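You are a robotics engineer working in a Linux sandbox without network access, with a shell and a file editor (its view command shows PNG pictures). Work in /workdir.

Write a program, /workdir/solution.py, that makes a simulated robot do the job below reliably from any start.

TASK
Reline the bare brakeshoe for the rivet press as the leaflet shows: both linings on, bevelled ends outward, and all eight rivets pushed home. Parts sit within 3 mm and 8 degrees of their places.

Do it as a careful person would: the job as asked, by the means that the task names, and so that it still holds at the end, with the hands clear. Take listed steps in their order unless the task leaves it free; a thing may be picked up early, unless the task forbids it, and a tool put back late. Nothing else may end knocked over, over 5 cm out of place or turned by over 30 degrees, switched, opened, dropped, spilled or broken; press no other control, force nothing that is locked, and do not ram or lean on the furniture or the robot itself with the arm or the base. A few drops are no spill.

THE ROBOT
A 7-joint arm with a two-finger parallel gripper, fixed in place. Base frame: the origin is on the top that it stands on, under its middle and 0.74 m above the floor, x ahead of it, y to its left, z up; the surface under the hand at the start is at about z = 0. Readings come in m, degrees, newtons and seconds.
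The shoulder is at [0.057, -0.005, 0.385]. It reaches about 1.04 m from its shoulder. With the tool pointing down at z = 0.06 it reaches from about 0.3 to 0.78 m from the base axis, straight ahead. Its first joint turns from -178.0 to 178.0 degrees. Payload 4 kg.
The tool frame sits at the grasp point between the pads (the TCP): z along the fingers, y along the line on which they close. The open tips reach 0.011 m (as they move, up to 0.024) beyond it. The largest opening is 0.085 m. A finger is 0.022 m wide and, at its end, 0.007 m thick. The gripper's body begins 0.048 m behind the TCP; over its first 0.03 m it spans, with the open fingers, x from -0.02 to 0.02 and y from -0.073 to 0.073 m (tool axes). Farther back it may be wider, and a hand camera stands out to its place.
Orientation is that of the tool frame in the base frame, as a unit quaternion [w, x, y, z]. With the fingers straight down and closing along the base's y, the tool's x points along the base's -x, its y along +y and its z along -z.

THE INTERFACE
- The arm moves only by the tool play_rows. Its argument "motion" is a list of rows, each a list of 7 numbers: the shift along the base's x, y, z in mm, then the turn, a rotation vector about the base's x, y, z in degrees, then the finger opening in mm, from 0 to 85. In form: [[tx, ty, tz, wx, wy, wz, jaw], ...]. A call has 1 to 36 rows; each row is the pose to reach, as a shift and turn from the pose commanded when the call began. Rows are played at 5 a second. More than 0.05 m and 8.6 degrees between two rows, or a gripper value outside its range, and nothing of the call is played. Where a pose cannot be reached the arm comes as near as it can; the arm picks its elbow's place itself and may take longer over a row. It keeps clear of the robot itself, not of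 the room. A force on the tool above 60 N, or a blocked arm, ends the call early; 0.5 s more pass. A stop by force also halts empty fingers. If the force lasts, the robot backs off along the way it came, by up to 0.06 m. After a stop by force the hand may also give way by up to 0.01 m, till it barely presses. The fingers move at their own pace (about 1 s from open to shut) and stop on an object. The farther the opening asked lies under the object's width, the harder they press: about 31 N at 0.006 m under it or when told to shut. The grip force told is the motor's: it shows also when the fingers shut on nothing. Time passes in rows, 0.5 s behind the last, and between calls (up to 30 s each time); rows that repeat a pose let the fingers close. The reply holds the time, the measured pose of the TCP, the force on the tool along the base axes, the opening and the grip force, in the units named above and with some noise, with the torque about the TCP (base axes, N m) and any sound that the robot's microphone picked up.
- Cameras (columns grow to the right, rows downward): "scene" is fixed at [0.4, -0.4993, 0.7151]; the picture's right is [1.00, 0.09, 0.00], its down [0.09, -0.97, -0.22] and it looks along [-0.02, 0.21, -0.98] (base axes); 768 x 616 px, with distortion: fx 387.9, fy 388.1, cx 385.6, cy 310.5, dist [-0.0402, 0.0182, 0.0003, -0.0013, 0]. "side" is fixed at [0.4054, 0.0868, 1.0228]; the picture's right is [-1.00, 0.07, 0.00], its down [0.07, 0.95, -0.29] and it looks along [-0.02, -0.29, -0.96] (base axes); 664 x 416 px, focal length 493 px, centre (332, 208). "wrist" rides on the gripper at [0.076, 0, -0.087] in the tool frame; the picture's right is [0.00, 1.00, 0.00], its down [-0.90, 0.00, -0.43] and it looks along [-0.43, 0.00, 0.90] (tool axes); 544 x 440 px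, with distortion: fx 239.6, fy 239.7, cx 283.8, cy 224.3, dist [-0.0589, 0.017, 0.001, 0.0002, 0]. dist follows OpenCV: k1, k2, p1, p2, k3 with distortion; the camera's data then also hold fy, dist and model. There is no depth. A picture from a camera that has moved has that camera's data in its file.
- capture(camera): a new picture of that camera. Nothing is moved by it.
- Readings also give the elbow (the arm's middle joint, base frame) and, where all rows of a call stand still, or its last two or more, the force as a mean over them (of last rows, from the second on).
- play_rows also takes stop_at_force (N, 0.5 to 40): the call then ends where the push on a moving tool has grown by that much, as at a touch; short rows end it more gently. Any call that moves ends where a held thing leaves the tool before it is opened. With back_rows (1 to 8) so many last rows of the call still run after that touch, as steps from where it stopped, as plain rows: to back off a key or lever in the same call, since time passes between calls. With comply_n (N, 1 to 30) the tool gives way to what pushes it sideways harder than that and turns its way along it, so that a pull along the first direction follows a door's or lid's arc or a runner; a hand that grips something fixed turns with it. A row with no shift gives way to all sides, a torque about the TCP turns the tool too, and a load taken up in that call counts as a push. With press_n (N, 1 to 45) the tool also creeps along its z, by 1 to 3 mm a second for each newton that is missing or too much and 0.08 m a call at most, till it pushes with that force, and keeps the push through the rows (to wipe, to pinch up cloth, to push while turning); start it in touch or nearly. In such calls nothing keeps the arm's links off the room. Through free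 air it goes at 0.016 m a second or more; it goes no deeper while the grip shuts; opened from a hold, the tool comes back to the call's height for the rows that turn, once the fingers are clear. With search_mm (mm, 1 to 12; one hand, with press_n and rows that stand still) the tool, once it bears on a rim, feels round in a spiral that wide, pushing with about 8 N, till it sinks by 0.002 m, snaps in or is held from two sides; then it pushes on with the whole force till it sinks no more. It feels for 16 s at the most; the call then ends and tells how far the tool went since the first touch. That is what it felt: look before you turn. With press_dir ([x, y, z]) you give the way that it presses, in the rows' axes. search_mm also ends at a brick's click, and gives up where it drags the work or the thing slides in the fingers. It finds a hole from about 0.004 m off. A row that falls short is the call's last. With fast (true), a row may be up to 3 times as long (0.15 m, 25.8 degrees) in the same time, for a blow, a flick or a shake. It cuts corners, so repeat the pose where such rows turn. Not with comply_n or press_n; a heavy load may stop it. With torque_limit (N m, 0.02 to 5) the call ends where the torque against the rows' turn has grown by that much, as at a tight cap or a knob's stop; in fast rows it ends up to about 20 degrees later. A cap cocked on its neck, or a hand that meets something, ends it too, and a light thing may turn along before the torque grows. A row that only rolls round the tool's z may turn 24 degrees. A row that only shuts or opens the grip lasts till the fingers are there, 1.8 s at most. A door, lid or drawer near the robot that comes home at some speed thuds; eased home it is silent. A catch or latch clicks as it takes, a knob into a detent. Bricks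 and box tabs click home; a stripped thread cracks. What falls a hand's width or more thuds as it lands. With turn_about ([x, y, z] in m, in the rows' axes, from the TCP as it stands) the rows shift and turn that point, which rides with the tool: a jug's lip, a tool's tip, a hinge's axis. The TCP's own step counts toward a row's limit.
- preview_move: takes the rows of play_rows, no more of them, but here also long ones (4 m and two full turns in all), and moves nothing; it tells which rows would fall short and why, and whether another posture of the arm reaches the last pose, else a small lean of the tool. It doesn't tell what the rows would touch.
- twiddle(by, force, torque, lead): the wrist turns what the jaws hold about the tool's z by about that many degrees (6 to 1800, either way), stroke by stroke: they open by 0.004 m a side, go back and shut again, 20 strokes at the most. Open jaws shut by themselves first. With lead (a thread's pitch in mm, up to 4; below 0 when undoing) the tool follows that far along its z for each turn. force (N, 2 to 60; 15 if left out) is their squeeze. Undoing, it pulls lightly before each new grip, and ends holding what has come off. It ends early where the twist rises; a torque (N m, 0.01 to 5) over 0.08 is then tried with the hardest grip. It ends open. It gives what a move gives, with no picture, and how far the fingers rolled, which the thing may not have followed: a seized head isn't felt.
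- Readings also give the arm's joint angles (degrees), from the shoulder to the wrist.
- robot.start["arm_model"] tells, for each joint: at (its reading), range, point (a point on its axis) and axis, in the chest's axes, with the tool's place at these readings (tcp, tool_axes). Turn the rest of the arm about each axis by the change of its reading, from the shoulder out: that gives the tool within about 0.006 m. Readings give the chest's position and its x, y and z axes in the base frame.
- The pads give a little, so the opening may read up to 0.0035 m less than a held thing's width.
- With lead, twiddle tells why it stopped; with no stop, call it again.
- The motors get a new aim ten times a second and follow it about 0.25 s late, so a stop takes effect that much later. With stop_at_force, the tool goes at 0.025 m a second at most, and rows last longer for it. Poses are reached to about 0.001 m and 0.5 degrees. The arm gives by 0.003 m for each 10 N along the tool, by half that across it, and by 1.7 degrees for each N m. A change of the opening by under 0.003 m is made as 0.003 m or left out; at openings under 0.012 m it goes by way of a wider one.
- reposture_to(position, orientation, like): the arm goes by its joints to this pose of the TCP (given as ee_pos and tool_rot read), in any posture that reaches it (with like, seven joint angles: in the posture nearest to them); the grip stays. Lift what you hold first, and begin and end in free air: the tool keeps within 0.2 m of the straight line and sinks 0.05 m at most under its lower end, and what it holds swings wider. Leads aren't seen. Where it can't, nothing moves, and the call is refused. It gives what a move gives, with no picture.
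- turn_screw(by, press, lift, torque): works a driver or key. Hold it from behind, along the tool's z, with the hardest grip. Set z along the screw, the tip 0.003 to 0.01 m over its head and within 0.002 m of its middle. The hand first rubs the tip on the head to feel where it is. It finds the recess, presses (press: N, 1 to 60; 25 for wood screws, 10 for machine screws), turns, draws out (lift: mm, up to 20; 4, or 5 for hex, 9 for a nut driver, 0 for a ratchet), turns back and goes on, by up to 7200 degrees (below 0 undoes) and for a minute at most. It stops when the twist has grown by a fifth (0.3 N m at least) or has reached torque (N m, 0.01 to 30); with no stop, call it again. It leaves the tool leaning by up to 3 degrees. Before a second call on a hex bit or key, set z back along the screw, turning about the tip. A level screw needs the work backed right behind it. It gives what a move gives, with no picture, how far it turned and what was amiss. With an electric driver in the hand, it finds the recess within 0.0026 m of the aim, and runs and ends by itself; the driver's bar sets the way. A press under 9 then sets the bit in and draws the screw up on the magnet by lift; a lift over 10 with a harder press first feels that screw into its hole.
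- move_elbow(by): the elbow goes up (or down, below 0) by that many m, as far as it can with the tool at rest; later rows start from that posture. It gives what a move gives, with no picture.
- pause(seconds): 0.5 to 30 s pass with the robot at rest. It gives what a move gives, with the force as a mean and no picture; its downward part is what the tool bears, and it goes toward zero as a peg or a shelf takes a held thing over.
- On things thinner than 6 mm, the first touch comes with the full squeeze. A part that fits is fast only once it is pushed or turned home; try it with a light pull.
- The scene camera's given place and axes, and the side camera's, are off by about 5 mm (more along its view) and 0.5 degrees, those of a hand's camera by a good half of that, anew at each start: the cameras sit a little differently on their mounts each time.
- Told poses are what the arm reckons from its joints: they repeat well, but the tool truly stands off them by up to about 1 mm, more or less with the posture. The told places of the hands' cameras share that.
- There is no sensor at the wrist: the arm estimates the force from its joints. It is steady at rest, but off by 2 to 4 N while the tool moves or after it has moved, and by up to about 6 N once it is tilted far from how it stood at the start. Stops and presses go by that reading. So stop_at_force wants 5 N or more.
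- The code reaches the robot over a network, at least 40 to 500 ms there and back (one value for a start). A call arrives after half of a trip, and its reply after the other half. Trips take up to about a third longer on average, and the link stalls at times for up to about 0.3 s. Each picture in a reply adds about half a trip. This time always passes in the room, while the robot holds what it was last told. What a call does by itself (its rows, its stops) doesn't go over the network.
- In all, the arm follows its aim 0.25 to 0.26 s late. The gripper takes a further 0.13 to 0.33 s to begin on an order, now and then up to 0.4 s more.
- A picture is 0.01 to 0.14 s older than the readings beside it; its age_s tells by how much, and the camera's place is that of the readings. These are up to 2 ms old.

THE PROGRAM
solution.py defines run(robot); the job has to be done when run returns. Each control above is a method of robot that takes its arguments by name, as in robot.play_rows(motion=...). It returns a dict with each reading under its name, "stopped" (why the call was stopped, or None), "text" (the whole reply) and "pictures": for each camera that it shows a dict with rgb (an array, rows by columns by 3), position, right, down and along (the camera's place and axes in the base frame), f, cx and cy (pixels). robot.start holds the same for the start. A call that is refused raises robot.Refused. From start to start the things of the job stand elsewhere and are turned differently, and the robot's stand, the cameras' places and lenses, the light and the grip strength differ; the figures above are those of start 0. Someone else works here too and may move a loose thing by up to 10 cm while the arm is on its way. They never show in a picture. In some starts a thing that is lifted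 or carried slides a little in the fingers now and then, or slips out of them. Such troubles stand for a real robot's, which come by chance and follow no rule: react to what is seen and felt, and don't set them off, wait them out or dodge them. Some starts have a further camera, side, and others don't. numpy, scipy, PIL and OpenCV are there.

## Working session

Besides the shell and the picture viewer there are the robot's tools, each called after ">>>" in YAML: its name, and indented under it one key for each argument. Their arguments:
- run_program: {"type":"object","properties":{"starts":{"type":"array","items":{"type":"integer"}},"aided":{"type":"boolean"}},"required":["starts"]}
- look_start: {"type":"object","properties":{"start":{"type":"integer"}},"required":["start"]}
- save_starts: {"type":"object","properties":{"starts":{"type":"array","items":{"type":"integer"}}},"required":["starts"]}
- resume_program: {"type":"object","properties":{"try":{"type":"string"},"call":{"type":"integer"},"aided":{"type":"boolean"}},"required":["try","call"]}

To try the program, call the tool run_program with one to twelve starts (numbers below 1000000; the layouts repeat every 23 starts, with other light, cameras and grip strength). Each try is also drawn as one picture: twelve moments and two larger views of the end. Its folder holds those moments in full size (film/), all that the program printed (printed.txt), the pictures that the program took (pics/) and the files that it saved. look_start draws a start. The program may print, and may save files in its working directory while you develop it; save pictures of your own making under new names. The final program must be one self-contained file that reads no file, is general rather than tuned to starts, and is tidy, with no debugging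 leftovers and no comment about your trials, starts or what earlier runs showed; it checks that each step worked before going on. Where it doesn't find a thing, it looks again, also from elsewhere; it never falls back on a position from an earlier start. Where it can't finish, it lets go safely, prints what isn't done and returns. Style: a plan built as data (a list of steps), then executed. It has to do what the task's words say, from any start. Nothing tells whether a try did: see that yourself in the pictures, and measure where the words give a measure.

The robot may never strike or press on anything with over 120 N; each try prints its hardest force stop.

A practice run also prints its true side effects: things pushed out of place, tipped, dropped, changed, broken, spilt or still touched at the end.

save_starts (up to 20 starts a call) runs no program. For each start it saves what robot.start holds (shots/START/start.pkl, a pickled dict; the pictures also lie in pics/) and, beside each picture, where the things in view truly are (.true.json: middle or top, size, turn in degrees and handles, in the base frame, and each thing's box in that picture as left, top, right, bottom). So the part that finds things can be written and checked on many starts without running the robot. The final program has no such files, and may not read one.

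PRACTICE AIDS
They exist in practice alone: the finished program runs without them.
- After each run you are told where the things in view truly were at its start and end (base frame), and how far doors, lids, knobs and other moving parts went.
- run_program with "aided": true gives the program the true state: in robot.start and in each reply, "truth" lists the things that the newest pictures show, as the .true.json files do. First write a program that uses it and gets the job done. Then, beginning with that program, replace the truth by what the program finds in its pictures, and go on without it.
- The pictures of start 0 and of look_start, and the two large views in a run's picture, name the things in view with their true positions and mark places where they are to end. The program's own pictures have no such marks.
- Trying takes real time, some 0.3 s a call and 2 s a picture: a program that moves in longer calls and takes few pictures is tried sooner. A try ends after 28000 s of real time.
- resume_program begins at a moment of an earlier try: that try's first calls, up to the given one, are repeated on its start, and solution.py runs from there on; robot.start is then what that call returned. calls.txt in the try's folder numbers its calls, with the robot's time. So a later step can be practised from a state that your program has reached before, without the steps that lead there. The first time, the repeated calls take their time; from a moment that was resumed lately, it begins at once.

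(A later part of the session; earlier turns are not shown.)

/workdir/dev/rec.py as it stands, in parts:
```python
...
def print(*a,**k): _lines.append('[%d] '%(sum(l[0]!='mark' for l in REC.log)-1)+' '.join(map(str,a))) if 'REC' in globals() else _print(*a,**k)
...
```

>>> run_program:
  starts: [159,160,161,162,163,164,165,166,167,168,169,170]

```text
start 159: the program ran to its end; ended at 487 s after 276 calls; force stops 0; side effects: none; picture: runs/049_start159/film.png
truly, at the start (base frame, m): brake lining middle [0.167, 0.536, 0.018], turned 51.0 degrees; lining rivet middle [0.407, 0.571, 0.024], turned -22.0 degrees; lining rivet middle [0.302, 0.535, 0.024], turned -171.0 degrees; lining rivet middle [0.436, 0.514, 0.024], turned -148.0 degrees; lining rivet middle [0.315, 0.6, 0.024], turned -153.0 degrees; brake lining middle [0.23, 0.016, 0.023], turned -90.0 degrees; lining rivet middle [0.384, 0.053, 0.024], turned -39.0 degrees; lining rivet middle [0.424, -0.027, 0.024], turned 113.0 degrees; lining rivet middle [0.401, -0.084, 0.012], turned -143.0 degrees; lining rivet middle [0.342, -0.038, 0.024], turned 47.0 degrees; bare brakeshoe middle [0.265, 0.28, 0.054], turned -90.0 degrees; lining board middle [0.305, 0.28, 0.011], turned -90.0 degrees; lining leaflet middle [0.581, 0.272, 0.133], turned -90.0 degrees
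truly, at the end (base frame, m): brake lining middle [0.265, 0.343, 0.081], turned 90.0 degrees; lining rivet middle [0.25, 0.313, 0.088], turned -12.0 degrees; lining rivet middle [0.28, 0.313, 0.088], turned -170.0 degrees; lining rivet middle [0.28, 0.37, 0.064], turned -151.0 degrees; lining rivet middle [0.25, 0.37, 0.064], turned -117.0 degrees; brake lining middle [0.265, 0.217, 0.081], turned -90.0 degrees; lining rivet middle [0.25, 0.247, 0.088], turned -41.0 degrees; lining rivet middle [0.25, 0.191, 0.064], turned -166.0 degrees; lining rivet middle [0.28, 0.191, 0.064], turned -103.0 degrees; lining rivet middle [0.28, 0.247, 0.088], turned 54.0 degrees; bare brakeshoe middle [0.265, 0.28, 0.054], turned -90.0 degrees; lining board middle [0.305, 0.28, 0.011], turned -90.0 degrees; lining leaflet middle [0.581, 0.272, 0.133], turned -90.0 degrees
The shoe is relined.

start 160: the program ran to its end; ended at 522 s after 302 calls; force stops 0; side effects: none; picture: runs/049_start160/film.png
truly, at the start (base frame, m): brake lining middle [0.561, 0.284, 0.021], turned 69.0 degrees; lining rivet middle [0.639, 0.076, 0.024], turned 58.0 degrees; lining rivet middle [0.737, 0.155, 0.024], turned -116.0 degrees; lining rivet middle [0.708, 0.142, 0.024], turned -73.0 degrees; lining rivet middle [0.634, 0.155, 0.024], turned 91.0 degrees; brake lining middle [0.174, -0.152, 0.023], turned -135.0 degrees; lining rivet middle [0.268, -0.247, 0.024], turned -124.0 degrees; lining rivet middle [0.279, -0.281, 0.024], turned 175.0 degrees; lining rivet middle [0.135, -0.254, 0.012], turned -154.0 degrees; lining rivet middle [0.174, -0.259, 0.024], turned -70.0 degrees; bare brakeshoe middle [0.385, 0.011, 0.054], turned -135.0 degrees; lining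 board middle [0.414, -0.018, 0.011], turned -135.0 degrees
truly, at the end (base frame, m): brake lining middle [0.43, 0.056, 0.081], turned 45.0 degrees; lining rivet middle [0.398, 0.044, 0.088], turned 101.0 degrees; lining rivet middle [0.438, 0.085, 0.064], turned -96.0 degrees; lining rivet middle [0.419, 0.023, 0.088], turned -78.0 degrees; lining rivet middle [0.459, 0.063, 0.064], turned 84.0 degrees; brake lining middle [0.341, -0.034, 0.081], turned -135.0 degrees; lining rivet middle [0.373, -0.023, 0.088], turned -123.0 degrees; lining rivet middle [0.312, -0.042, 0.064], turned -74.0 degrees; lining rivet middle [0.333, -0.063, 0.064], turned -96.0 degrees; lining rivet middle [0.352, -0.002, 0.088], turned -55.0 degrees; bare brakeshoe middle [0.385, 0.011, 0.054], turned -135.0 degrees; lining board middle [0.414, -0.018, 0.011], turned -135.0 degrees
lay lining right: the lining is not where it was
The shoe is relined.

start 161: the program ran to its end; ended at 509 s after 275 calls; force stops 0; side effects: none; picture: runs/049_start161/film.png
truly, at the start (base frame, m): brake lining middle [0.614, -0.159, 0.017], turned -129.0 degrees; lining rivet middle [0.674, -0.388, 0.024], turned 78.0 degrees; lining rivet middle [0.67, -0.344, 0.024], turned 144.0 degrees; lining rivet middle [0.636, -0.388, 0.024], turned 35.0 degrees; lining rivet middle [0.63, -0.417, 0.024], turned -113.0 degrees; brake lining middle [0.116, -0.23, 0.023], turned 180.0 degrees; lining rivet middle [0.083, -0.392, 0.024], turned -156.0 degrees; lining rivet middle [0.053, -0.421, 0.024], turned -154.0 degrees; lining rivet middle [0.03, -0.26, 0.024], turned -104.0 degrees; lining rivet middle [0.093, -0.327, 0.024], turned 99.0 degrees; lining leaflet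 middle [0.402, -0.577, 0.133], turned 179.0 degrees; bare brakeshoe middle [0.38, -0.265, 0.054], turned 180.0 degrees; lining board middle [0.38, -0.305, 0.011], turned 180.0 degrees; blue shorts middle [-0.124, -0.295, 0.033], its own corners (two of the hem, then the upper outer ends) [[-0.176, -0.287, 0.001], [-0.171, -0.404, 0.001], [-0.063, -0.418, 0.003], [-0.036, -0.269, 0.003]], the middle of its top edge [-0.108, -0.374, 0.001], 18% lying open
truly, at the end (base frame, m): brake lining middle [0.443, -0.266, 0.081], turned 0.0 degrees; lining rivet middle [0.47, -0.28, 0.064], turned 61.0 degrees; lining rivet middle [0.413, -0.28, 0.088], turned 128.0 degrees; lining rivet middle [0.47, -0.25, 0.064], turned 61.0 degrees; lining rivet middle [0.413, -0.25, 0.088], turned -101.0 degrees; brake lining middle [0.317, -0.265, 0.081], turned 180.0 degrees; lining rivet middle [0.347, -0.25, 0.088], turned -169.0 degrees; lining rivet middle [0.347, -0.28, 0.088], turned 170.0 degrees; lining rivet middle [0.29, -0.25, 0.064], turned -99.0 degrees; lining rivet middle [0.29, -0.28, 0.064], turned 142.0 degrees; lining leaflet middle [0.402, -0.577, 0.133], turned 179.0 degrees; bare brakeshoe middle [0.38, -0.265, 0.054], turned -180.0 degrees; lining board middle [0.38, -0.305, 0.011], turned 180.0 degrees; blue shorts middle [-0.124, -0.295, 0.033], its own corners (two of the hem, then the upper outer ends) [[-0.176, -0.287, 0.001], [-0.171, -0.404, 0.001], [-0.063, -0.418, 0.003], [-0.036, -0.269, 0.003]], the middle of its top edge [-0.108, -0.374, 0.001], 18% lying open
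The shoe is relined.

start 162: the program ran to its end; ended at 509 s after 318 calls; force stops 0; side effects: none; picture: runs/049_start162/film.png
truly, at the start (base frame, m): brake lining middle [0.614, 0.339, 0.02], turned -15.0 degrees; lining rivet middle [0.771, 0.155, 0.024], turned 6.0 degrees; lining rivet middle [0.77, 0.286, 0.012], turned -36.0 degrees; lining rivet middle [0.708, 0.289, 0.024], turned -115.0 degrees; lining rivet middle [0.74, 0.189, 0.024], turned -94.0 degrees; brake lining middle [0.218, -0.089, 0.023], turned -125.0 degrees; lining rivet middle [0.384, -0.244, 0.024], turned -53.0 degrees; lining rivet middle [0.399, -0.197, 0.024], turned -146.0 degrees; lining rivet middle [0.303, -0.118, 0.024], turned 91.0 degrees; lining rivet middle [0.351, -0.225, 0.024], turned 105.0 degrees; bare brakeshoe middle [0.456, 0.081, 0.054], turned -135.0 degrees
truly, at the end (base frame, m): brake lining middle [0.501, 0.126, 0.081], turned 45.0 degrees; lining rivet middle [0.53, 0.134, 0.064], turned -16.0 degrees; lining rivet middle [0.509, 0.155, 0.064], turned -53.0 degrees; lining rivet middle [0.49, 0.094, 0.088], turned -123.0 degrees; lining rivet middle [0.469, 0.115, 0.088], turned -80.0 degrees; brake lining middle [0.412, 0.037, 0.081], turned -135.0 degrees; lining rivet middle [0.403, 0.007, 0.064], turned -97.0 degrees; lining rivet middle [0.444, 0.048, 0.088], turned -146.0 degrees; lining rivet middle [0.423, 0.069, 0.088], turned 93.0 degrees; lining rivet middle [0.382, 0.029, 0.064], turned 58.0 degrees; bare brakeshoe middle [0.456, 0.081, 0.054], turned -135.0 degrees
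insert rivet 3 right: the rivet is not where it was
The shoe is relined.

start 163: the program ran to its end; ended at 845 s after 378 calls; force stops 0; side effects: none; picture: runs/049_start163/film.png
truly, at the start (base frame, m): brake lining middle [0.185, 0.515, 0.017], turned 14.0 degrees; lining rivet middle [0.402, 0.624, 0.024], turned -171.0 degrees; lining rivet middle [0.295, 0.539, 0.024], turned 27.0 degrees; lining rivet middle [0.313, 0.592, 0.024], turned -179.0 degrees; lining rivet middle [0.395, 0.53, 0.024], turned -176.0 degrees; brake lining middle [0.23, 0.016, 0.023], turned -90.0 degrees; lining rivet middle [0.409, 0.025, 0.024], turned 31.0 degrees; lining rivet middle [0.309, -0.041, 0.024], turned -134.0 degrees; lining rivet middle [0.404, -0.067, 0.024], turned -178.0 degrees; lining rivet middle [0.337, 0.055, 0.017], turned -81.0 degrees; bare brakeshoe middle [0.265, 0.28, 0.054], turned -90.0 degrees; lining board middle [0.305, 0.28, 0.011], turned -90.0 degrees
truly, at the end (base frame, m): brake lining middle [0.264, 0.343, 0.081], turned 90.0 degrees; lining rivet middle [0.28, 0.313, 0.088], turned -169.0 degrees; lining rivet middle [0.28, 0.37, 0.064], turned 9.0 degrees; lining rivet middle [0.25, 0.37, 0.064], turned -151.0 degrees; lining rivet middle [0.25, 0.313, 0.088], turned -147.0 degrees; brake lining middle [0.265, 0.217, 0.081], turned -90.0 degrees; lining rivet middle [0.25, 0.19, 0.064], turned 103.0 degrees; lining rivet middle [0.28, 0.247, 0.088], turned -125.0 degrees; lining rivet middle [0.25, 0.247, 0.088], turned -168.0 degrees; lining rivet middle [0.28, 0.19, 0.064], turned 129.0 degrees; bare brakeshoe middle [0.265, 0.28, 0.054], turned -90.0 degrees; lining board middle [0.305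, 0.28, 0.011], turned -90.0 degrees
push rivet 2 left: the arm fell short
The shoe is relined.

start 164: the program ran to its end; ended at 694 s after 365 calls; force stops 0; side effects: none; picture: runs/049_start164/film.png
truly, at the start (base frame, m): brake lining middle [0.241, 0.513, 0.023], turned -104.0 degrees; lining rivet middle [0.416, 0.54, 0.024], turned -63.0 degrees; lining rivet middle [0.442, 0.502, 0.024], turned -139.0 degrees; lining rivet middle [0.378, 0.613, 0.024], turned 180.0 degrees; lining rivet middle [0.343, 0.649, 0.012], turned 94.0 degrees; brake lining middle [0.23, 0.016, 0.023], turned -90.0 degrees; lining rivet middle [0.458, -0.02, 0.005], turned 53.0 degrees; lining rivet middle [0.45, 0.015, 0.012], turned 4.0 degrees; lining rivet middle [0.334, 0.007, 0.024], turned -137.0 degrees; lining rivet middle [0.324, -0.053, 0.024], turned 19.0 degrees; lining leaflet middle [0.582, 0.293, 0.133], turned -90.0 degrees; bare brakeshoe middle [0.265, 0.28, 0.054], turned -90.0 degrees; lining board middle [0.305, 0.28, 0.011], turned -90.0 degrees
truly, at the end (base frame, m): brake lining middle [0.264, 0.343, 0.081], turned 90.0 degrees; lining rivet middle [0.25, 0.313, 0.088], turned -33.0 degrees; lining rivet middle [0.28, 0.313, 0.088], turned -147.0 degrees; lining rivet middle [0.28, 0.37, 0.064], turned 166.0 degrees; lining rivet middle [0.25, 0.37, 0.064], turned 103.0 degrees; brake lining middle [0.265, 0.217, 0.081], turned -90.0 degrees; lining rivet middle [0.28, 0.19, 0.064], turned -151.0 degrees; lining rivet middle [0.25, 0.247, 0.088], turned 18.0 degrees; lining rivet middle [0.25, 0.19, 0.064], turned -77.0 degrees; lining rivet middle [0.28, 0.247, 0.088], turned 34.0 degrees; lining leaflet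 middle [0.582, 0.293, 0.133], turned -90.0 degrees; bare brakeshoe middle [0.265, 0.28, 0.054], turned -90.0 degrees; lining board middle [0.305, 0.28, 0.011], turned -90.0 degrees
insert rivet 4 right: stopped in row 9: the held thing left the tool; the commanded pose is now the measured one
The shoe is relined.

start 165: the program ran to its end; ended at 847 s after 391 calls; force stops 0; side effects: none; picture: runs/049_start165/film.png
truly, at the start (base frame, m): brake lining middle [0.139, 0.443, 0.017], turned 51.0 degrees; lining rivet middle [0.295, 0.675, 0.024], turned -86.0 degrees; lining rivet middle [0.46, 0.673, 0.005], turned 98.0 degrees; lining rivet middle [0.355, 0.661, 0.024], turned 10.0 degrees; lining rivet middle [0.283, 0.635, 0.024], turned -118.0 degrees; brake lining middle [0.23, 0.066, 0.023], turned -90.0 degrees; lining rivet middle [0.452, 0.005, 0.012], turned -60.0 degrees; lining rivet middle [0.329, 0.107, 0.024], turned 51.0 degrees; lining rivet middle [0.441, 0.098, 0.024], turned -108.0 degrees; lining rivet middle [0.358, -0.039, 0.012], turned 39.0 degrees; lining leaflet middle [0.576, 0.329, 0.133], turned -89.0 degrees; bare brakeshoe middle [0.265, 0.33, 0.054], turned -90.0 degrees; lining board middle [0.305, 0.33, 0.011], turned -90.0 degrees
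truly, at the end (base frame, m): brake lining middle [0.265, 0.393, 0.081], turned 90.0 degrees; lining rivet middle [0.28, 0.42, 0.064], turned -103.0 degrees; lining rivet middle [0.25, 0.42, 0.064], turned -9.0 degrees; lining rivet middle [0.28, 0.363, 0.088], turned -11.0 degrees; lining rivet middle [0.25, 0.363, 0.088], turned -109.0 degrees; brake lining middle [0.265, 0.267, 0.081], turned -90.0 degrees; lining rivet middle [0.28, 0.241, 0.064], turned -38.0 degrees; lining rivet middle [0.25, 0.298, 0.088], turned 19.0 degrees; lining rivet middle [0.28, 0.298, 0.088], turned -100.0 degrees; lining rivet middle [0.25, 0.241, 0.064], turned 9.0 degrees; lining leaflet middle [0.576, 0.329, 0.133], turned -89.0 degrees; bare brakeshoe middle [0.265, 0.33, 0.054], turned -90.0 degrees; lining board middle [0.305, 0.33, 0.011], turned -90.0 degrees
insert rivet 4 left: the rivet is not in the fingers as it should be
lay lining right: the lining is not where it was
The shoe is relined.

start 166: the program ran to its end; ended at 743 s after 401 calls; force stops 0; side effects: none; picture: runs/049_start166/film.png
truly, at the start (base frame, m): brake lining middle [0.194, 0.7, 0.019], turned 91.0 degrees; lining rivet middle [0.437, 0.633, 0.024], turned -1.0 degrees; lining rivet middle [0.387, 0.615, 0.024], turned 10.0 degrees; lining rivet middle [0.44, 0.603, 0.024], turned -152.0 degrees; lining rivet middle [0.291, 0.644, 0.024], turned 121.0 degrees; brake lining middle [0.23, 0.116, 0.023], turned -90.0 degrees; lining rivet middle [0.392, 0.036, 0.024], turned -19.0 degrees; lining rivet middle [0.46, 0.058, 0.005], turned -91.0 degrees; lining rivet middle [0.303, 0.1, 0.024], turned 156.0 degrees; lining rivet middle [0.3, 0.069, 0.024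], turned -122.0 degrees; bare brakeshoe middle [0.265, 0.38, 0.054], turned -90.0 degrees; lining board middle [0.305, 0.38, 0.011], turned -90.0 degrees; lining leaflet middle [0.57, 0.381, 0.133], turned -92.0 degrees
truly, at the end (base frame, m): brake lining middle [0.265, 0.443, 0.081], turned 90.0 degrees; lining rivet middle [0.25, 0.47, 0.064], turned 9.0 degrees; lining rivet middle [0.28, 0.47, 0.064], turned 29.0 degrees; lining rivet middle [0.28, 0.413, 0.088], turned -124.0 degrees; lining rivet middle [0.25, 0.413, 0.088], turned 111.0 degrees; brake lining middle [0.265, 0.317, 0.081], turned -90.0 degrees; lining rivet middle [0.28, 0.348, 0.088], turned -10.0 degrees; lining rivet middle [0.28, 0.291, 0.064], turned -29.0 degrees; lining rivet middle [0.25, 0.348, 0.088], turned 158.0 degrees; lining rivet middle [0.25, 0.291, 0.064], turned -129.0 degrees; bare brakeshoe middle [0.265, 0.38, 0.054], turned -90.0 degrees; lining board middle [0.305, 0.38, 0.011], turned -90.0 degrees; lining leaflet middle [0.57, 0.381, 0.133], turned -92.0 degrees
insert rivet 3 left: stopped in row 8: the held thing left the tool; the commanded pose is now the measured one
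The shoe is relined.

start 167: the program ran to its end; ended at 507 s after 302 calls; force stops 0; side effects: none; picture: runs/049_start167/film.png
truly, at the start (base frame, m): brake lining middle [0.156, 0.605, 0.017], turned -89.0 degrees; lining rivet middle [0.273, 0.568, 0.024], turned 134.0 degrees; lining rivet middle [0.367, 0.623, 0.024], turned -172.0 degrees; lining rivet middle [0.306, 0.607, 0.024], turned -47.0 degrees; lining rivet middle [0.453, 0.522, 0.012], turned -158.0 degrees; brake lining middle [0.23, 0.016, 0.023], turned -90.0 degrees; lining rivet middle [0.364, 0.002, 0.024], turned 134.0 degrees; lining rivet middle [0.328, -0.051, 0.024], turned 127.0 degrees; lining rivet middle [0.423, -0.062, 0.024], turned -133.0 degrees; lining rivet middle [0.4, -0.013, 0.024], turned 167.0 degrees; lining leaflet middle [0.56, 0.197, 0.133], turned -89.0 degrees; lining board middle [0.305, 0.28, 0.011], turned -90.0 degrees; bare brakeshoe middle [0.265, 0.28, 0.054], turned -90.0 degrees
truly, at the end (base frame, m): brake lining middle [0.265, 0.343, 0.081], turned 90.0 degrees; lining rivet middle [0.25, 0.313, 0.088], turned 167.0 degrees; lining rivet middle [0.28, 0.37, 0.065], turned 171.0 degrees; lining rivet middle [0.28, 0.313, 0.088], turned -56.0 degrees; lining rivet middle [0.25, 0.37, 0.064], turned -103.0 degrees; brake lining middle [0.265, 0.217, 0.081], turned -90.0 degrees; lining rivet middle [0.28, 0.191, 0.064], turned 103.0 degrees; lining rivet middle [0.28, 0.247, 0.088], turned 123.0 degrees; lining rivet middle [0.25, 0.191, 0.064], turned -29.0 degrees; lining rivet middle [0.25, 0.248, 0.088], turned -156.0 degrees; lining leaflet middle [0.56, 0.197, 0.133], turned -89.0 degrees; lining board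 middle [0.305, 0.28, 0.011], turned -90.0 degrees; bare brakeshoe middle [0.265, 0.28, 0.054], turned -90.0 degrees
lay lining left: the lining is not where it was
The shoe is relined.

start 168: the program ran to its end; ended at 764 s after 392 calls; force stops 0; side effects: none; picture: runs/049_start168/film.png
truly, at the start (base frame, m): brake lining middle [0.219, 0.626, 0.019], turned -134.0 degrees; lining rivet middle [0.331, 0.535, 0.024], turned -52.0 degrees; lining rivet middle [0.346, 0.601, 0.024], turned -128.0 degrees; lining rivet middle [0.414, 0.546, 0.024], turned -112.0 degrees; lining rivet middle [0.384, 0.59, 0.024], turned -81.0 degrees; brake lining middle [0.23, 0.016, 0.023], turned -90.0 degrees; lining rivet middle [0.393, 0.038, 0.024], turned 166.0 degrees; lining rivet middle [0.374, -0.065, 0.024], turned 79.0 degrees; lining rivet middle [0.329, -0.094, 0.005], turned -151.0 degrees; lining rivet middle [0.262, -0.079, 0.024], turned 87.0 degrees; lining leaflet middle [0.565, 0.234, 0.133], turned -88.0 degrees; lining board middle [0.305, 0.28, 0.011], turned -90.0 degrees; bare brakeshoe middle [0.265, 0.28, 0.054], turned -90.0 degrees
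truly, at the end (base frame, m): brake lining middle [0.266, 0.343, 0.081], turned 90.0 degrees; lining rivet middle [0.25, 0.37, 0.064], turned -29.0 degrees; lining rivet middle [0.28, 0.37, 0.064], turned -151.0 degrees; lining rivet middle [0.25, 0.313, 0.088], turned -82.0 degrees; lining rivet middle [0.28, 0.313, 0.088], turned -106.0 degrees; brake lining middle [0.265, 0.217, 0.081], turned -90.0 degrees; lining rivet middle [0.25, 0.247, 0.088], turned -101.0 degrees; lining rivet middle [0.28, 0.247, 0.088], turned 101.0 degrees; lining rivet middle [0.28, 0.191, 0.064], turned -151.0 degrees; lining rivet middle [0.25, 0.191, 0.064], turned 50.0 degrees; lining leaflet middle [0.565, 0.234, 0.133], turned -88.0 degrees; lining board middle [0.305, 0.28, 0.011], turned -90.0 degrees; bare brakeshoe middle [0.265, 0.28, 0.054], turned -90.0 degrees
insert rivet 2 right: the rivet is not where it was
The shoe is relined.

start 169: the program ran to its end; ended at 451 s after 274 calls; force stops 0; side effects: none; picture: runs/049_start169/film.png
truly, at the start (base frame, m): brake lining middle [0.213, 0.626, 0.023], turned 30.0 degrees; lining rivet middle [0.401, 0.619, 0.024], turned -51.0 degrees; lining rivet middle [0.305, 0.68, 0.024], turned 93.0 degrees; lining rivet middle [0.443, 0.663, 0.024], turned 85.0 degrees; lining rivet middle [0.351, 0.669, 0.024], turned 58.0 degrees; brake lining middle [0.236, 0.098, 0.023], turned 93.0 degrees; lining rivet middle [0.387, 0.067, 0.024], turned 99.0 degrees; lining rivet middle [0.454, 0.019, 0.012], turned -20.0 degrees; lining rivet middle [0.363, -0.016, 0.024], turned 150.0 degrees; lining rivet middle [0.319, -0.002, 0.024], turned 149.0 degrees; lining leaflet middle [0.576,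 0.338, 0.133], turned -89.0 degrees; bare brakeshoe middle [0.265, 0.33, 0.054], turned -90.0 degrees; lining board middle [0.305, 0.33, 0.011], turned -90.0 degrees; blue shorts middle [0.296, -0.174, 0.033], its own corners (two of the hem, then the upper outer ends) [[0.287, -0.226, 0.001], [0.404, -0.221, 0.001], [0.418, -0.113, 0.003], [0.269, -0.086, 0.003]], the middle of its top edge [0.374, -0.157, 0.001], 18% lying open
truly, at the end (base frame, m): brake lining middle [0.264, 0.393, 0.081], turned 90.0 degrees; lining rivet middle [0.25, 0.363, 0.088], turned -45.0 degrees; lining rivet middle [0.28, 0.42, 0.064], turned 77.0 degrees; lining rivet middle [0.25, 0.42, 0.064], turned 77.0 degrees; lining rivet middle [0.28, 0.363, 0.088], turned 33.0 degrees; brake lining middle [0.265, 0.267, 0.081], turned -90.0 degrees; lining rivet middle [0.28, 0.298, 0.088], turned 78.0 degrees; lining rivet middle [0.28, 0.241, 0.064], turned -51.0 degrees; lining rivet middle [0.25, 0.241, 0.064], turned 129.0 degrees; lining rivet middle [0.25, 0.298, 0.088], turned -169.0 degrees; lining leaflet middle [0.576, 0.338, 0.133], turned -89.0 degrees; bare brakeshoe middle [0.265, 0.33, 0.054], turned -90.0 degrees; lining board middle [0.305, 0.33, 0.011], turned -90.0 degrees; blue shorts middle [0.296, -0.174, 0.033], its own corners (two of the hem, then the upper outer ends) [[0.287, -0.226, 0.001], [0.404, -0.221, 0.001], [0.418, -0.113, 0.003], [0.269, -0.086, 0.003]], the middle of its top edge [0.374, -0.157, 0.001], 18% lying open
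The shoe is relined.

start 170: the program ran to its end; ended at 533 s after 318 calls; force stops 0; side effects: none; picture: runs/049_start170/film.png
truly, at the start (base frame, m): brake lining middle [0.157, 0.611, 0.021], turned -109.0 degrees; lining rivet middle [0.297, 0.611, 0.024], turned 17.0 degrees; lining rivet middle [0.381, 0.697, 0.012], turned -90.0 degrees; lining rivet middle [0.316, 0.671, 0.024], turned 19.0 degrees; lining rivet middle [0.429, 0.57, 0.024], turned -7.0 degrees; brake lining middle [0.23, 0.066, 0.023], turned -90.0 degrees; lining rivet middle [0.358, 0.022, 0.024], turned -66.0 degrees; lining rivet middle [0.327, -0.004, 0.024], turned -75.0 degrees; lining rivet middle [0.39, 0.063, 0.024], turned 17.0 degrees; lining rivet middle [0.424, 0.013, 0.024], turned -93.0 degrees; bare brakeshoe middle [0.265, 0.33, 0.054], turned -90.0 degrees
truly, at the end (base frame, m): brake lining middle [0.265, 0.393, 0.081], turned 90.0 degrees; lining rivet middle [0.28, 0.363, 0.088], turned -14.0 degrees; lining rivet middle [0.25, 0.42, 0.064], turned -107.0 degrees; lining rivet middle [0.28, 0.42, 0.064], turned -9.0 degrees; lining rivet middle [0.25, 0.363, 0.088], turned 11.0 degrees; brake lining middle [0.265, 0.267, 0.081], turned -90.0 degrees; lining rivet middle [0.28, 0.241, 0.064], turned -73.0 degrees; lining rivet middle [0.25, 0.298, 0.088], turned -78.0 degrees; lining rivet middle [0.25, 0.241, 0.064], turned 9.0 degrees; lining rivet middle [0.28, 0.298, 0.088], turned -124.0 degrees; bare brakeshoe middle [0.265, 0.33, 0.054], turned -90.0 degrees
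lay lining left: stopped in row 20: the held thing left the tool; the commanded pose is now the measured one
The shoe is relined.
```

```bash
cd /workdir && ls runs/049_start163 && grep -n -v -E "play_rows|capture|preview" runs/049_start163/calls.txt | head -40; sed -n 60,110p runs/049_start163/calls.txt | cut -c1-220
```

```text
calls.txt
film
film.png
pics
printed.txt
solution.py
17:17 23.2 s move_elbow
24:24 38.2 s move_elbow
109:109 216.2 s pause
111:111 219.4 s pause
126:126 252.1 s move_elbow
130:130 259.1 s move_elbow
132:132 269.9 s reposture_to
202:202 408.9 s move_elbow
217:217 456.1 s move_elbow
253:253 548.4 s move_elbow
316:316 713.5 s move_elbow
324:324 729.0 s move_elbow
326:326 735.6 s move_elbow
327:327 742.7 s reposture_to
362:362 813.0 s move_elbow
60 121.8 s play_rows
61 123.5 s play_rows
62 124.0 s preview_move
63 127.5 s play_rows
64 128.0 s capture
65 128.6 s preview_move
66 133.2 s play_rows
67 133.5 s capture
68 136.2 s preview_move
69 136.7 s preview_move
70 140.7 s play_rows
71 141.1 s capture
72 142.7 s play_rows
73 145.4 s play_rows
74 147.5 s play_rows
75 151.0 s play_rows
76 151.5 s preview_move
77 154.4 s play_rows
78 154.8 s capture
79 156.4 s play_rows
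80 159.2 s play_rows
81 161.1 s play_rows
82 162.8 s play_rows
83 163.4 s preview_move
84 166.1 s play_rows
85 170.3 s play_rows
86 172.0 s play_rows
87 174.6 s play_rows
88 175.0 s capture
89 176.4 s preview_move
90 176.8 s preview_move
91 180.1 s play_rows
92 180.5 s capture
93 182.0 s play_rows
94 184.7 s play_rows
95 186.6 s play_rows
96 190.1 s play_rows
97 190.6 s preview_move
98 193.1 s play_rows
99 193.5 s capture
100 195.1 s play_rows
101 197.8 s play_rows
102 199.9 s play_rows
103 201.7 s play_rows
104 202.4 s preview_move
105 205.1 s play_rows
106 208.6 s play_rows
107 210.1 s play_rows
108 214.6 s play_rows
109 216.2 s pause
110 217.9 s play_rows
```

View /workdir/runs/049_start163/film.png

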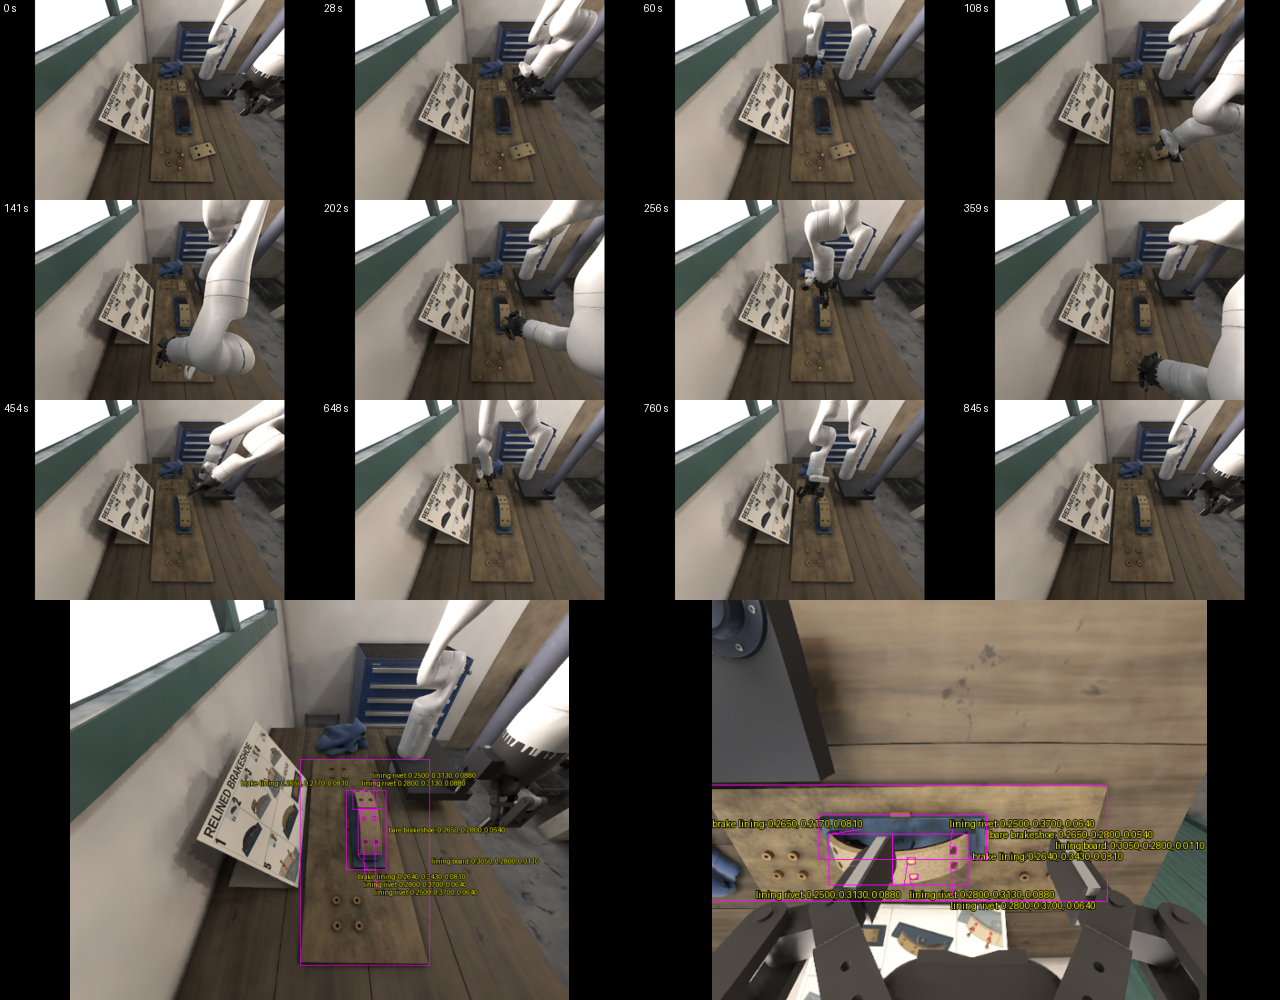

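```bash
cd /workdir && cat dev/build.sh dev/n.sh && sh dev/build.sh && tail -5 solution.py
```

```text
cd /workdir; cat src/*.py "$@" dev/trace.py dev/rec.py > solution.py; python -m py_compile solution.py; rm -rf __pycache__
# n.sh RUN START FROM TO
awk -v a=$3 -v b=$4 '{n=substr($1,2)+0; if(n>=a&&n<=b)print}' /workdir/runs/$1_start$2/notes.txt | grep -v -E 'brass_in_bore' | sed -E 's/ +/ /g; s/\[ /[/g; s/ \]/]/g; s/-?0\.([] ])/0\1/g' | cut -c1-${5:-170}
    global REC
    REC=Recorder(robot)
    try: _run(REC)
    except Exception: print(_tb.format_exc()); _print('CRASH',_tb.format_exc()[-300:])
    finally: open('notes.txt','w').write('\n'.join(_lines)+'\n'); _pickle.dump(REC.log,open('log.pkl','wb'))
```

>>> run_program:
  starts: [163]
  aided: true

```text
start 163: the program ran to its end; ended at 1276 s after 522 calls; force stops 0; side effects: none; picture: runs/050_start163/film.png
truly, at the start (base frame, m): brake lining middle [0.185, 0.515, 0.017], turned 14.0 degrees; lining rivet middle [0.402, 0.624, 0.024], turned -171.0 degrees; lining rivet middle [0.295, 0.539, 0.024], turned 27.0 degrees; lining rivet middle [0.313, 0.592, 0.024], turned -179.0 degrees; lining rivet middle [0.395, 0.53, 0.024], turned -176.0 degrees; brake lining middle [0.23, 0.016, 0.023], turned -90.0 degrees; lining rivet middle [0.409, 0.025, 0.024], turned 31.0 degrees; lining rivet middle [0.309, -0.041, 0.024], turned -134.0 degrees; lining rivet middle [0.404, -0.067, 0.024], turned -178.0 degrees; lining rivet middle [0.337, 0.055, 0.017], turned -81.0 degrees; bare brakeshoe middle [0.265, 0.28, 0.054], turned -90.0 degrees; lining board middle [0.305, 0.28, 0.011], turned -90.0 degrees
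truly, at the end (base frame, m): brake lining middle [0.265, 0.343, 0.081], turned 90.0 degrees; lining rivet middle [0.28, 0.313, 0.088], turned -169.0 degrees; lining rivet middle [0.28, 0.37, 0.064], turned 29.0 degrees; lining rivet middle [0.25, 0.37, 0.064], turned -152.0 degrees; lining rivet middle [0.25, 0.313, 0.088], turned -147.0 degrees; brake lining middle [0.265, 0.218, 0.081], turned -90.0 degrees; lining rivet middle [0.25, 0.248, 0.088], turned -147.0 degrees; lining rivet middle [0.28, 0.248, 0.088], turned -125.0 degrees; lining rivet middle [0.25, 0.191, 0.064], turned -129.0 degrees; lining rivet middle [0.28, 0.191, 0.064], turned -51.0 degrees; bare brakeshoe middle [0.265, 0.28, 0.054], turned -90.0 degrees; lining board middle [0.305, 0.28, 0.011], turned -90.0 degrees
```

```bash
cd /workdir && cat src/*.py > solution.py; grep -n -i -E "PRINT|setback|fell short|not |relined" runs/050_start163/notes.txt | cut -c1-200 | head -20; sh dev/n.sh 050 163 100 116 220; cat dev/ld.py | head -50
```

```text
144:[265] insert rivet 3 right: the rivet is not where it was
160:[314] insert rivet 3 right: the rivet is not in the fingers as it should be
201:[407] insert rivet 4 right: the rivet is not where it was
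253:[522] The shoe is relined.
[101] insert_rivet>touch False left 0.2
[103] == STEP push rivet 2 left t=205
[106] push_rivet>touch True left 10.7
[109] confirm_lining>fit_lining [0.4 0.6 0.8] [0 0.1 0.2] sup 0.86
[109] == STEP insert rivet 3 left t=217
[110] fetch>choose rivet at [-343.6 136.6 33.5] tilt 0 cost 1.7 lam 22 w12 stop None j [71. 76. 0 42. 25. 61. 85.]
[113] refit>fit_rivet [0.2 0.9 0] [0 0 0] gain 406 sup 1.06
[115] pick_up>touch False left 0.1
[116] pick_up>grip 0 gap 12.3
import sys,glob,pickle,time
exec(''.join(open(f).read() for f in sorted(glob.glob('/workdir/src/*.py'))))
from PIL import Image
np.set_printoptions(precision=2, suppress=True, linewidth=170)
def unpic(p): return {**p,'rgb':cv2.imdecode(p['png'],1)}
class Log:
    def __init__(s,d):
        s.name=d.rstrip('/').split('/')[-1]; s.log=pickle.load(open(d+'/log.pkl','rb')); st=s.log[0][2]; st['pictures']={k:unpic(v) for k,v in st['pictures'].items()}
        class R: start=st
        s.arm=A=Arm(R); A.told_mount=A.mount; s.truth=st.get('truth'); s.views=[]; tag=''; n=0; truth=s.truth; s.marks=[]
        for name,kw,r in s.log:
            if name=='mark' and kw['tag']=='cal': s.board=kw['board']; A.mount=kw['mount']
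        for name,kw,r in s.log[1:]:
            if name=='mark': tag=kw['tag']; s.marks.append((n,kw)); continue
            n+=1; truth=r.get('truth') or truth
            if 'ee_pos' in r: A.note(r)
            if name=='capture':
                p=unpic(r['pictures'][kw['camera']]); v=View(p,A.tool,A.gap,A.mount) if kw['camera']=='wrist' else View(p); v.tag=tag; v.n=n; v.truth=truth; s.views.append(v); tag=''
        s.end=truth
        if s.name[:3] in('006','007'):
            s.board,A.mount,s.sup=calibrate(s.tagged('shoe')+s.tagged('jaw')[:2],s.board,A.told_mount)
            for v in s.views: v.seat(A.mount)
    def tagged(s,t): return [v for v in s.views if v.tag.startswith(t)]
    def at(s,n): return min(s.views,key=lambda v:abs(v.n-n))
    def things(s,n): return [t for t in s.truth if n in t['name']] or [t for v in s.views for t in v.truth if n in t['name']][:1]
SURV=sorted(glob.glob('/workdir/runs/00[67]_*'))
def pack(ims,out,W=1900):
    x=y=h=0;pos=[]
    for im in ims:
        if x+im.shape[1]>W: x=0;y+=h;h=0
        pos.append((x,y));x+=im.shape[1];h=max(h,im.shape[0])
    M=Image.new('RGB',(max(p[0]+im.shape[1] for p,im in zip(pos,ims)),y+h))
    for p,im in zip(pos,ims): M.paste(Image.fromarray(np.clip(im,0,255).astype(np.uint8)),p)
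    M.save(out)
def crop(v,P,h,scale,layer=None,pts=()):
    u=np.round(v.project(np.array(P,float))); im=v.rgb if layer is None else np.dstack([layer]*3).astype(np.float32)
    im=cv2.resize(cv2.getRectSubPix(im,(2*h+1,2*h+1),(float(u[0]),float(u[1]))),None,fx=scale,fy=scale,interpolation=cv2.INTER_CUBIC)
    im=np.ascontiguousarray(np.clip(im,0,255).astype(np.uint8))
    for Q,col in zip(pts,((0,255,0),(255,0,0),(0,100,255))):
        for a in v.project(Q): cv2.circle(im,tuple((((a-u+h+.5)*scale-.5)*16).astype(int).tolist()),10,col,-1,cv2.LINE_AA,4)
    return im
def yellow(L):
    ys=[]
    for v in L.tagged('shoe'):
        y,ok=v.read(v.tints(),carry(L.board,cloud(np.r_[-200:200:8],np.r_[70:170:8],(12,)))); ys+=list(y[ok])
    return np.median(ys,0)
def C(t): return np.array(t['centre'])*1000
def outline(v,pose,h,scale,layer=None,pts=()):
    P=carry(pose,RIVET_MIDDLE); im=crop(v,P,h,scale,layer,pts); u=np.round(v.project(P)); n=im.shape[0]
    px=(cloud(range(n),range(n))[:,::-1]+.5)/scale-.5-h+u; d=inside_rivet(v,pose,px).reshape(n,n)
```

```bash
cd /workdir && cat src/*.py | cmp - solution.py && echo clean && sh dev/n.sh 050 163 255 470 190
```

```text
clean
[255] travel>raise_elbow [-39. 62. -42. 132. 0 24. -6.] [-14. 51. -7. 133. -51. 39. 49.]
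[258] push_rivet>touch True left 11.2
[261] confirm_lining>fit_lining [0.4 0.7 0] [-0.2 0 0] sup 0.81
[261] == STEP insert rivet 3 right t=595
[262] fetch>choose rivet at [355. 139.6 21.5] tilt 0 cost 2.6 lam 16 w12 stop None j [-12. 53. 0 108. 0 35. 1.]
[265] refit>fit_rivet [0.9 -0.2 0] [0 0 0] gain -360 sup -1.00
[265] insert rivet 3 right: the rivet is not where it was
[278] recover>survey [356. 80]: r[222 81 18]82 r[153 53 18]83
[278] == STEP insert rivet 3 right t=648
[279] fetch>choose rivet at [153.3 53.3 18.1] tilt 83 cost 25.2 lam 83 w12 stop (array([8. , 112. , 18.2]), np.float64(81.0)) j [25. 49. 0 136. 0 -6. -80]
[283] refit>fit_rivet [0 -0.1 0.4] [-0.8 0 0] gain 409 sup 1.05
[285] pick_up>touch True left 3.2
[287] pick_up>grip 0 gap 12.0
[288] pick_up>touch False left 0.1
[291] lower_unseen>touch True left 14.6
[305] put_down>survey [8. 82.]: r[8 112 18]85 r[215 78 21]71
[306] fetch>choose rivet at [7.9 112.3 18.1] tilt 86 cost 13.1 lam 41 w12 stop (array([-70 , 112. , 33.5]), np.float64(0.0)) j [8. 65. 0 126. 73. -47. 14.]
[309] refit>fit_rivet [0 0.2 -0.3] [-0.2 0 0] gain 340 sup 1.10
[311] pick_up>touch True left 3.4
[313] pick_up>grip 0 gap 12.0
[314] !! play_rows 761.8 stopped in row 12: the held thing left the tool; the commanded pose is now the measured one []
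[314] pick_up>touch True left 2.1
[314] insert rivet 3 right: the rivet is not in the fingers as it should be
[316] travel>raise_elbow [-24. 69. -45. 128. 34. -7. 60] [-2. 57. -12. 129. 78. -36. 10]
[329] recover>survey [17. 80]: r[10 113 18]84 r[224 80 18]104
[336] travel>raise_elbow [32. 28. -49. 137. 70 43. 43.] [44. 23. -32. 137. 64. 34. 49.]
[346] check_side>find_linings ['[0.1 0.5 0.3] [0.2 0.1 0]']
[346] confirm_shoe>fit_edges [-0.2 0.1 0] [0 0 -0.2] sup 0.81
[346] check_side>misfit 0.70 0.44
[346] == STEP insert rivet 3 right t=824
[347] fetch>choose rivet at [9.6 112.9 18.1] tilt 85 cost 15.9 lam 40 w12 stop (array([0 , 112. , 33.5]), np.float64(0.0)) j [7. 65. 0 126. 74. -47. 14.]
[348] travel>raise_elbow [136. 54. 75. 136. -50 32. -93.] [130 44. 61. 136. -26. 22. -119.]
[350] travel>raise_elbow [148. 48. 98. 133. -76. 61. -75.] [148. 48. 98. 133. -76. 61. -75.]
[351] untwist>unwind [9. 14. 2. 132. -3. 12. 87.]
[354] refit>fit_rivet [0 0.2 0] [0 0 0] gain 343 sup 1.13
[356] pick_up>touch True left 3.4
[358] pick_up>grip 0 gap 12.0
[359] pick_up>touch False left 0.1
[360] travel>raise_elbow [-27. 76. -47. 126. -10 -6. 109.] [-2. 61. -12. 127. 77. -36. 13.]
[363] inspect_load>refit_held [-0.2 -0.1 0] [-0.7 0 0] True
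[365] lower>touch True left 9.1
[368] travel>raise_elbow [78. 76. 49. 72. 156. -80 -130] [69. 70 27. 71. 175. -76. -144.]
[370] untwist>unwind [56. 14. -1. 131. 2. 13. -19.]
[382] put_down>survey [0 82.]: r[0 112 34]1 r[224 80 18]104
[383] fetch>choose rivet at [0.4 111.8 33.5] tilt 1 cost 1.8 lam 16 w12 stop None j [51. 54. 0 100 20 39. 28.]
[386] refit>fit_rivet [0.2 0.2 0] [0 0 0] gain 350 sup 0.95
[388] pick_up>touch False left 0.1
[389] pick_up>grip 0 gap 12.3
[390] pick_up>touch False left 0.1
[393] inspect_load>refit_held [1.7 -0.2 0] [-1. 0 0] True
[393] confirm_lining>fit_lining [0.4 -0.4 0.1] [0 -0.1 0.2] sup 0.82
[395] insert_rivet>touch False left 0.1
[397] == STEP push rivet 3 right t=978
[400] push_rivet>touch True left 10.6
[403] confirm_lining>fit_lining [-1. -0.4 0] [0 0.1 0] sup 0.81
[403] == STEP insert rivet 4 right t=989
[404] fetch>choose rivet at [223.7 79.9 18.2] tilt 105 cost 28.8 lam -75 w12 stop (array([-8. , 112. , 18.2]), np.float64(81.0)) j [2. 58. 0 107. -12. 45. -6.]
[407] refit>fit_rivet [0 1.4 0.4] [-6.4 0 0] gain 177 sup 0.23
[407] insert rivet 4 right: the rivet is not where it was
[420] recover>survey [225. 80]: r[222 81 18]84
[420] == STEP insert rivet 4 right t=1035
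[421] fetch>choose rivet at [222.3 81.1 18.1] tilt 85 cost 31.7 lam -75 w5 stop (array([-8. , 112. , 18.2]), np.float64(81.0)) j [12. 50 0 128. 2. 12. 0]
[424] refit>fit_rivet [0 0 0] [-1. 0 0] gain 419 sup 1.03
[426] pick_up>touch True left 3.6
[428] pick_up>grip 0 gap 6.0
[429] pick_up>touch False left 0.2
[432] lower_unseen>touch True left 16.6
[447] put_down>survey [-8. 82.]: r[-8 113 18]85
[448] fetch>choose rivet at [-7.9 113. 18.1] tilt 86 cost 15.7 lam 41 w12 stop (array([-70 , 112. , 33.5]), np.float64(0.0)) j [58. 75. 0 65. 21. 82. -161.]
[452] refit>fit_rivet [0 0.3 -0.1] [-1.1 0 0] gain 345 sup 1.13
[454] pick_up>touch True left 3.3
[456] pick_up>grip 0 gap 12.0
[457] pick_up>touch False left 0.2
[458] travel>raise_elbow [81. 80 51. 69. -23. 83. -127.] [64. 72. 12. 68. 11. 80 -152.]
[461] inspect_load>refit_held [1.7 0 0] [-0.6 0 0] True
[463] lower>touch True left 8.2
[466] travel>raise_elbow [-9. 68. -43. 111. -6. 13. -79.] [12. 58. -11. 112. -72. 33. -21.]
```

```bash
cd /workdir && grep -E "survey|choose|STEP" runs/050_start163/notes.txt | sed -E 's/ +/ /g' | cut -c1-190 | head -42
```

```text
[0] == STEP find shoe t=0
[20] == STEP find parts right t=28
[33] find_parts>survey [295 60]: l[264 -35 34]0 r[222 81 18]83 r[255 144 34]0 r[347 139 34]0 r[321 44 34]0
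[33] == STEP find parts left t=51
[46] find_parts>survey [-295 60]: l[-234 -81 29]6 r[-259 29 34]0 r[-344 137 34]0 r[-312 47 34]1 r[-250 129 34]0 l[264 -35 34]0 r[222 81 18]83 r[255 144 34]0 r[347 139 34]0 r[321 44 34]0
[46] == STEP lay lining left t=87
[47] fetch>choose lining at [-234.3 -81. 29. ] tilt 6 cost 1.9 lam -0 w56 stop None j [ 80. 56. 0. 92. 12. 29. -76.]
[67] == STEP insert rivet 1 left t=136
[68] fetch>choose rivet at [-250. 129.4 33.5] tilt 0 cost 2.1 lam 22 w12 stop None j [68. 69. 0. 58. 25. 60. 62.]
[82] == STEP push rivet 1 left t=166
[88] == STEP insert rivet 2 left t=178
[89] fetch>choose rivet at [-258.7 29.4 33.5] tilt 1 cost 2.3 lam 22 w12 stop None j [78. 62. 0. 78. 31. 44. 67.]
[103] == STEP push rivet 2 left t=205
[109] == STEP insert rivet 3 left t=217
[110] fetch>choose rivet at [-343.6 136.6 33.5] tilt 0 cost 1.7 lam 22 w12 stop None j [71. 76. 0. 42. 25. 61. 85.]
[124] == STEP push rivet 3 left t=246
[130] == STEP insert rivet 4 left t=257
[131] fetch>choose rivet at [-311.6 47.5 33.5] tilt 1 cost 2.6 lam 22 w12 stop None j [76. 74. 0. 47. 21. 69. 58.]
[145] == STEP push rivet 4 left t=285
[151] == STEP lay lining right t=297
[152] fetch>choose lining at [263.9 -35.2 34.1] tilt 1 cost 10.8 lam -35 w56 stop None j [ 51. 59. 0. 137. 58. 25. 158.]
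[174] == STEP insert rivet 1 right t=344
[175] fetch>choose rivet at [320.9 43.9 33.5] tilt 1 cost 2.2 lam 22 w12 stop None j [-28. 50. 0. 130. -44. 21. -0.]
[190] == STEP push rivet 1 right t=395
[196] == STEP insert rivet 2 right t=406
[197] fetch>choose rivet at [255. 144.1 33.5] tilt 1 cost 2.3 lam 22 w12 stop None j [ -8. 52. 0. 110. -23. 36. -19.]
[219] recover>survey [172. 41.]: r[154 54 18]81 r[222 81 18]81 r[347 139 34]0 r[355 140 22]0
[235] == STEP insert rivet 2 right t=506
[236] fetch>choose rivet at [347.3 138.8 33.5] tilt 0 cost 2.9 lam 22 w12 stop None j [-27. 51. 0. 115. -37. 31. -22.]
[254] == STEP push rivet 2 right t=581
[261] == STEP insert rivet 3 right t=595
[262] fetch>choose rivet at [355. 139.6 21.5] tilt 0 cost 2.6 lam 16 w12 stop None j [-12. 53. 0. 108. -0. 35. 1.]
[278] recover>survey [356. 80.]: r[222 81 18]82 r[153 53 18]83
[278] == STEP insert rivet 3 right t=648
[279] fetch>choose rivet at [153.3 53.3 18.1] tilt 83 cost 25.2 lam 83 w12 stop (array([ 8. , 112. , 18.2]), np.float64(81.0)) j [ 25. 49. 0. 136. -0. -6. -80.]
[305] put_down>survey [ 8. 82.]: r[ 8 112 18]85 r[215 78 21]71
[306] fetch>choose rivet at [ 7.9 112.3 18.1] tilt 86 cost 13.1 lam 41 w12 stop (array([-70. , 112. , 33.5]), np.float64(0.0)) j [ 8. 65. 0. 126. 73. -47. 14.]
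[329] recover>survey [17. 80.]: r[ 10 113 18]84 r[224 80 18]104
[346] == STEP insert rivet 3 right t=824
[347] fetch>choose rivet at [ 9.6 112.9 18.1] tilt 85 cost 15.9 lam 40 w12 stop (array([ 0. , 112. , 33.5]), np.float64(0.0)) j [ 7. 65. 0. 126. 74. -47. 14.]
[382] put_down>survey [ 0. 82.]: r[ 0 112 34]1 r[224 80 18]104
[383] fetch>choose rivet at [ 0.4 111.8 33.5] tilt 1 cost 1.8 lam 16 w12 stop None j [ 51. 54. 0. 100. 20. 39. 28.]
```

```bash
cd /workdir && cat src/*.py | cmp - solution.py && echo clean && sh dev/n.sh 050 163 196 236 200; grep -n -A8 "^def same" src/*.py; grep -n -A32 "^def find_rivets" src/40_parts.py
```

```text
clean
[196] confirm_lining>fit_lining [0.6 0.2 0.2] [0 0.3 0.1] sup 0.82
[196] == STEP insert rivet 2 right t=406
[197] fetch>choose rivet at [255. 144.1 33.5] tilt 1 cost 2.3 lam 22 w12 stop None j [-8. 52. 0 110 -23. 36. -19.]
[200] refit>fit_rivet [0.7 -0.2 0] [0 0 0] gain 392 sup 1.04
[202] pick_up>touch False left 0.0
[203] pick_up>grip 0 gap 12.0
[204] pick_up>touch False left 0.0
[206] !! play_rows 440.8 stopped in row 9: the held thing left the tool; the commanded pose is now the measured one []
[206] insert rivet 2 right: stopped in row 9: the held thing left the tool; the commanded pose is now the measured one
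[219] recover>survey [172. 41.]: r[154 54 18]81 r[222 81 18]81 r[347 139 34]0 r[355 140 22]0
[235] check_side>find_linings ['[0 -0.1 0.9] [0.1 0.1 0]']
[235] confirm_shoe>fit_edges [0 0.1 0] [0 0 0] sup 0.83
[235] check_side>misfit 0.25 0.97
[235] == STEP insert rivet 2 right t=506
[236] fetch>choose rivet at [347.3 138.8 33.5] tilt 0 cost 2.9 lam 22 w12 stop None j [-27. 51. 0 115. -37. 31. -22.]
src/60_bench.py:163:def same(part, other):
src/60_bench.py-164-    return part.name == other.name and near(part.pose, other.pose, 0.9 * part.width)
src/60_bench.py-165-
src/60_bench.py-166-
src/60_bench.py-167-def tip_corners(gap):
src/60_bench.py-168-    return cloud((-PAD_HALF, PAD_HALF), (-gap / 2, gap / 2), (tip_reach(gap),))
src/60_bench.py-169-
src/60_bench.py-170-
src/60_bench.py-171-def protrusion(grip):
193:def find_rivets(maps, board, places):
194-    """The poses of the loose rivets at these places, the surest first."""
195-    fits = [rivet_at(maps, place) for place in places]
196-    found = []
197-    for pose, _, support in sorted(fits, key=lambda fit: -fit[1]):
198-        if support > 0.4 and all(norm(carry(pose, RIVET_MIDDLE) - carry(other, RIVET_MIDDLE)) > 11 for other in found):
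199-            found.append(grounded(pose, board))
200-    return [pose for pose in found if not in_hole(inv(board) @ pose)]
201-
202-
203-def brass_in_bore(maps, bore):
204-    """The share of a bore's mouth that shows brass, or glares as brightly as the lining round it; None if hidden."""
205-    mouth = carry(bore, np.vstack([cylinder(radius, -1, -1, 8) for radius in (1.5, 3, 4)]))
206-    surround, layers = carry(bore, cylinder(BORE_RADIUS + 3, 0, 0)), []
207-    for brass in maps:
208-        lightness = brass.view.lightness()
209-        lining = np.percentile(brass.view.read(lightness, surround)[0], 75)
210-        layers.append(np.maximum(brass.share, lightness > lining - 0.15))
211-    share, count = vote([brass.view for brass in maps], layers, mouth)
212-    return np.average(share, weights=count) if count.mean() > 0.7 else None
213-
214-
```

```bash
cd /workdir && cat > solution.py <<'E'
def run(robot):
    print(robot.start["text"][:900])
E
```

```text
(no output)
```

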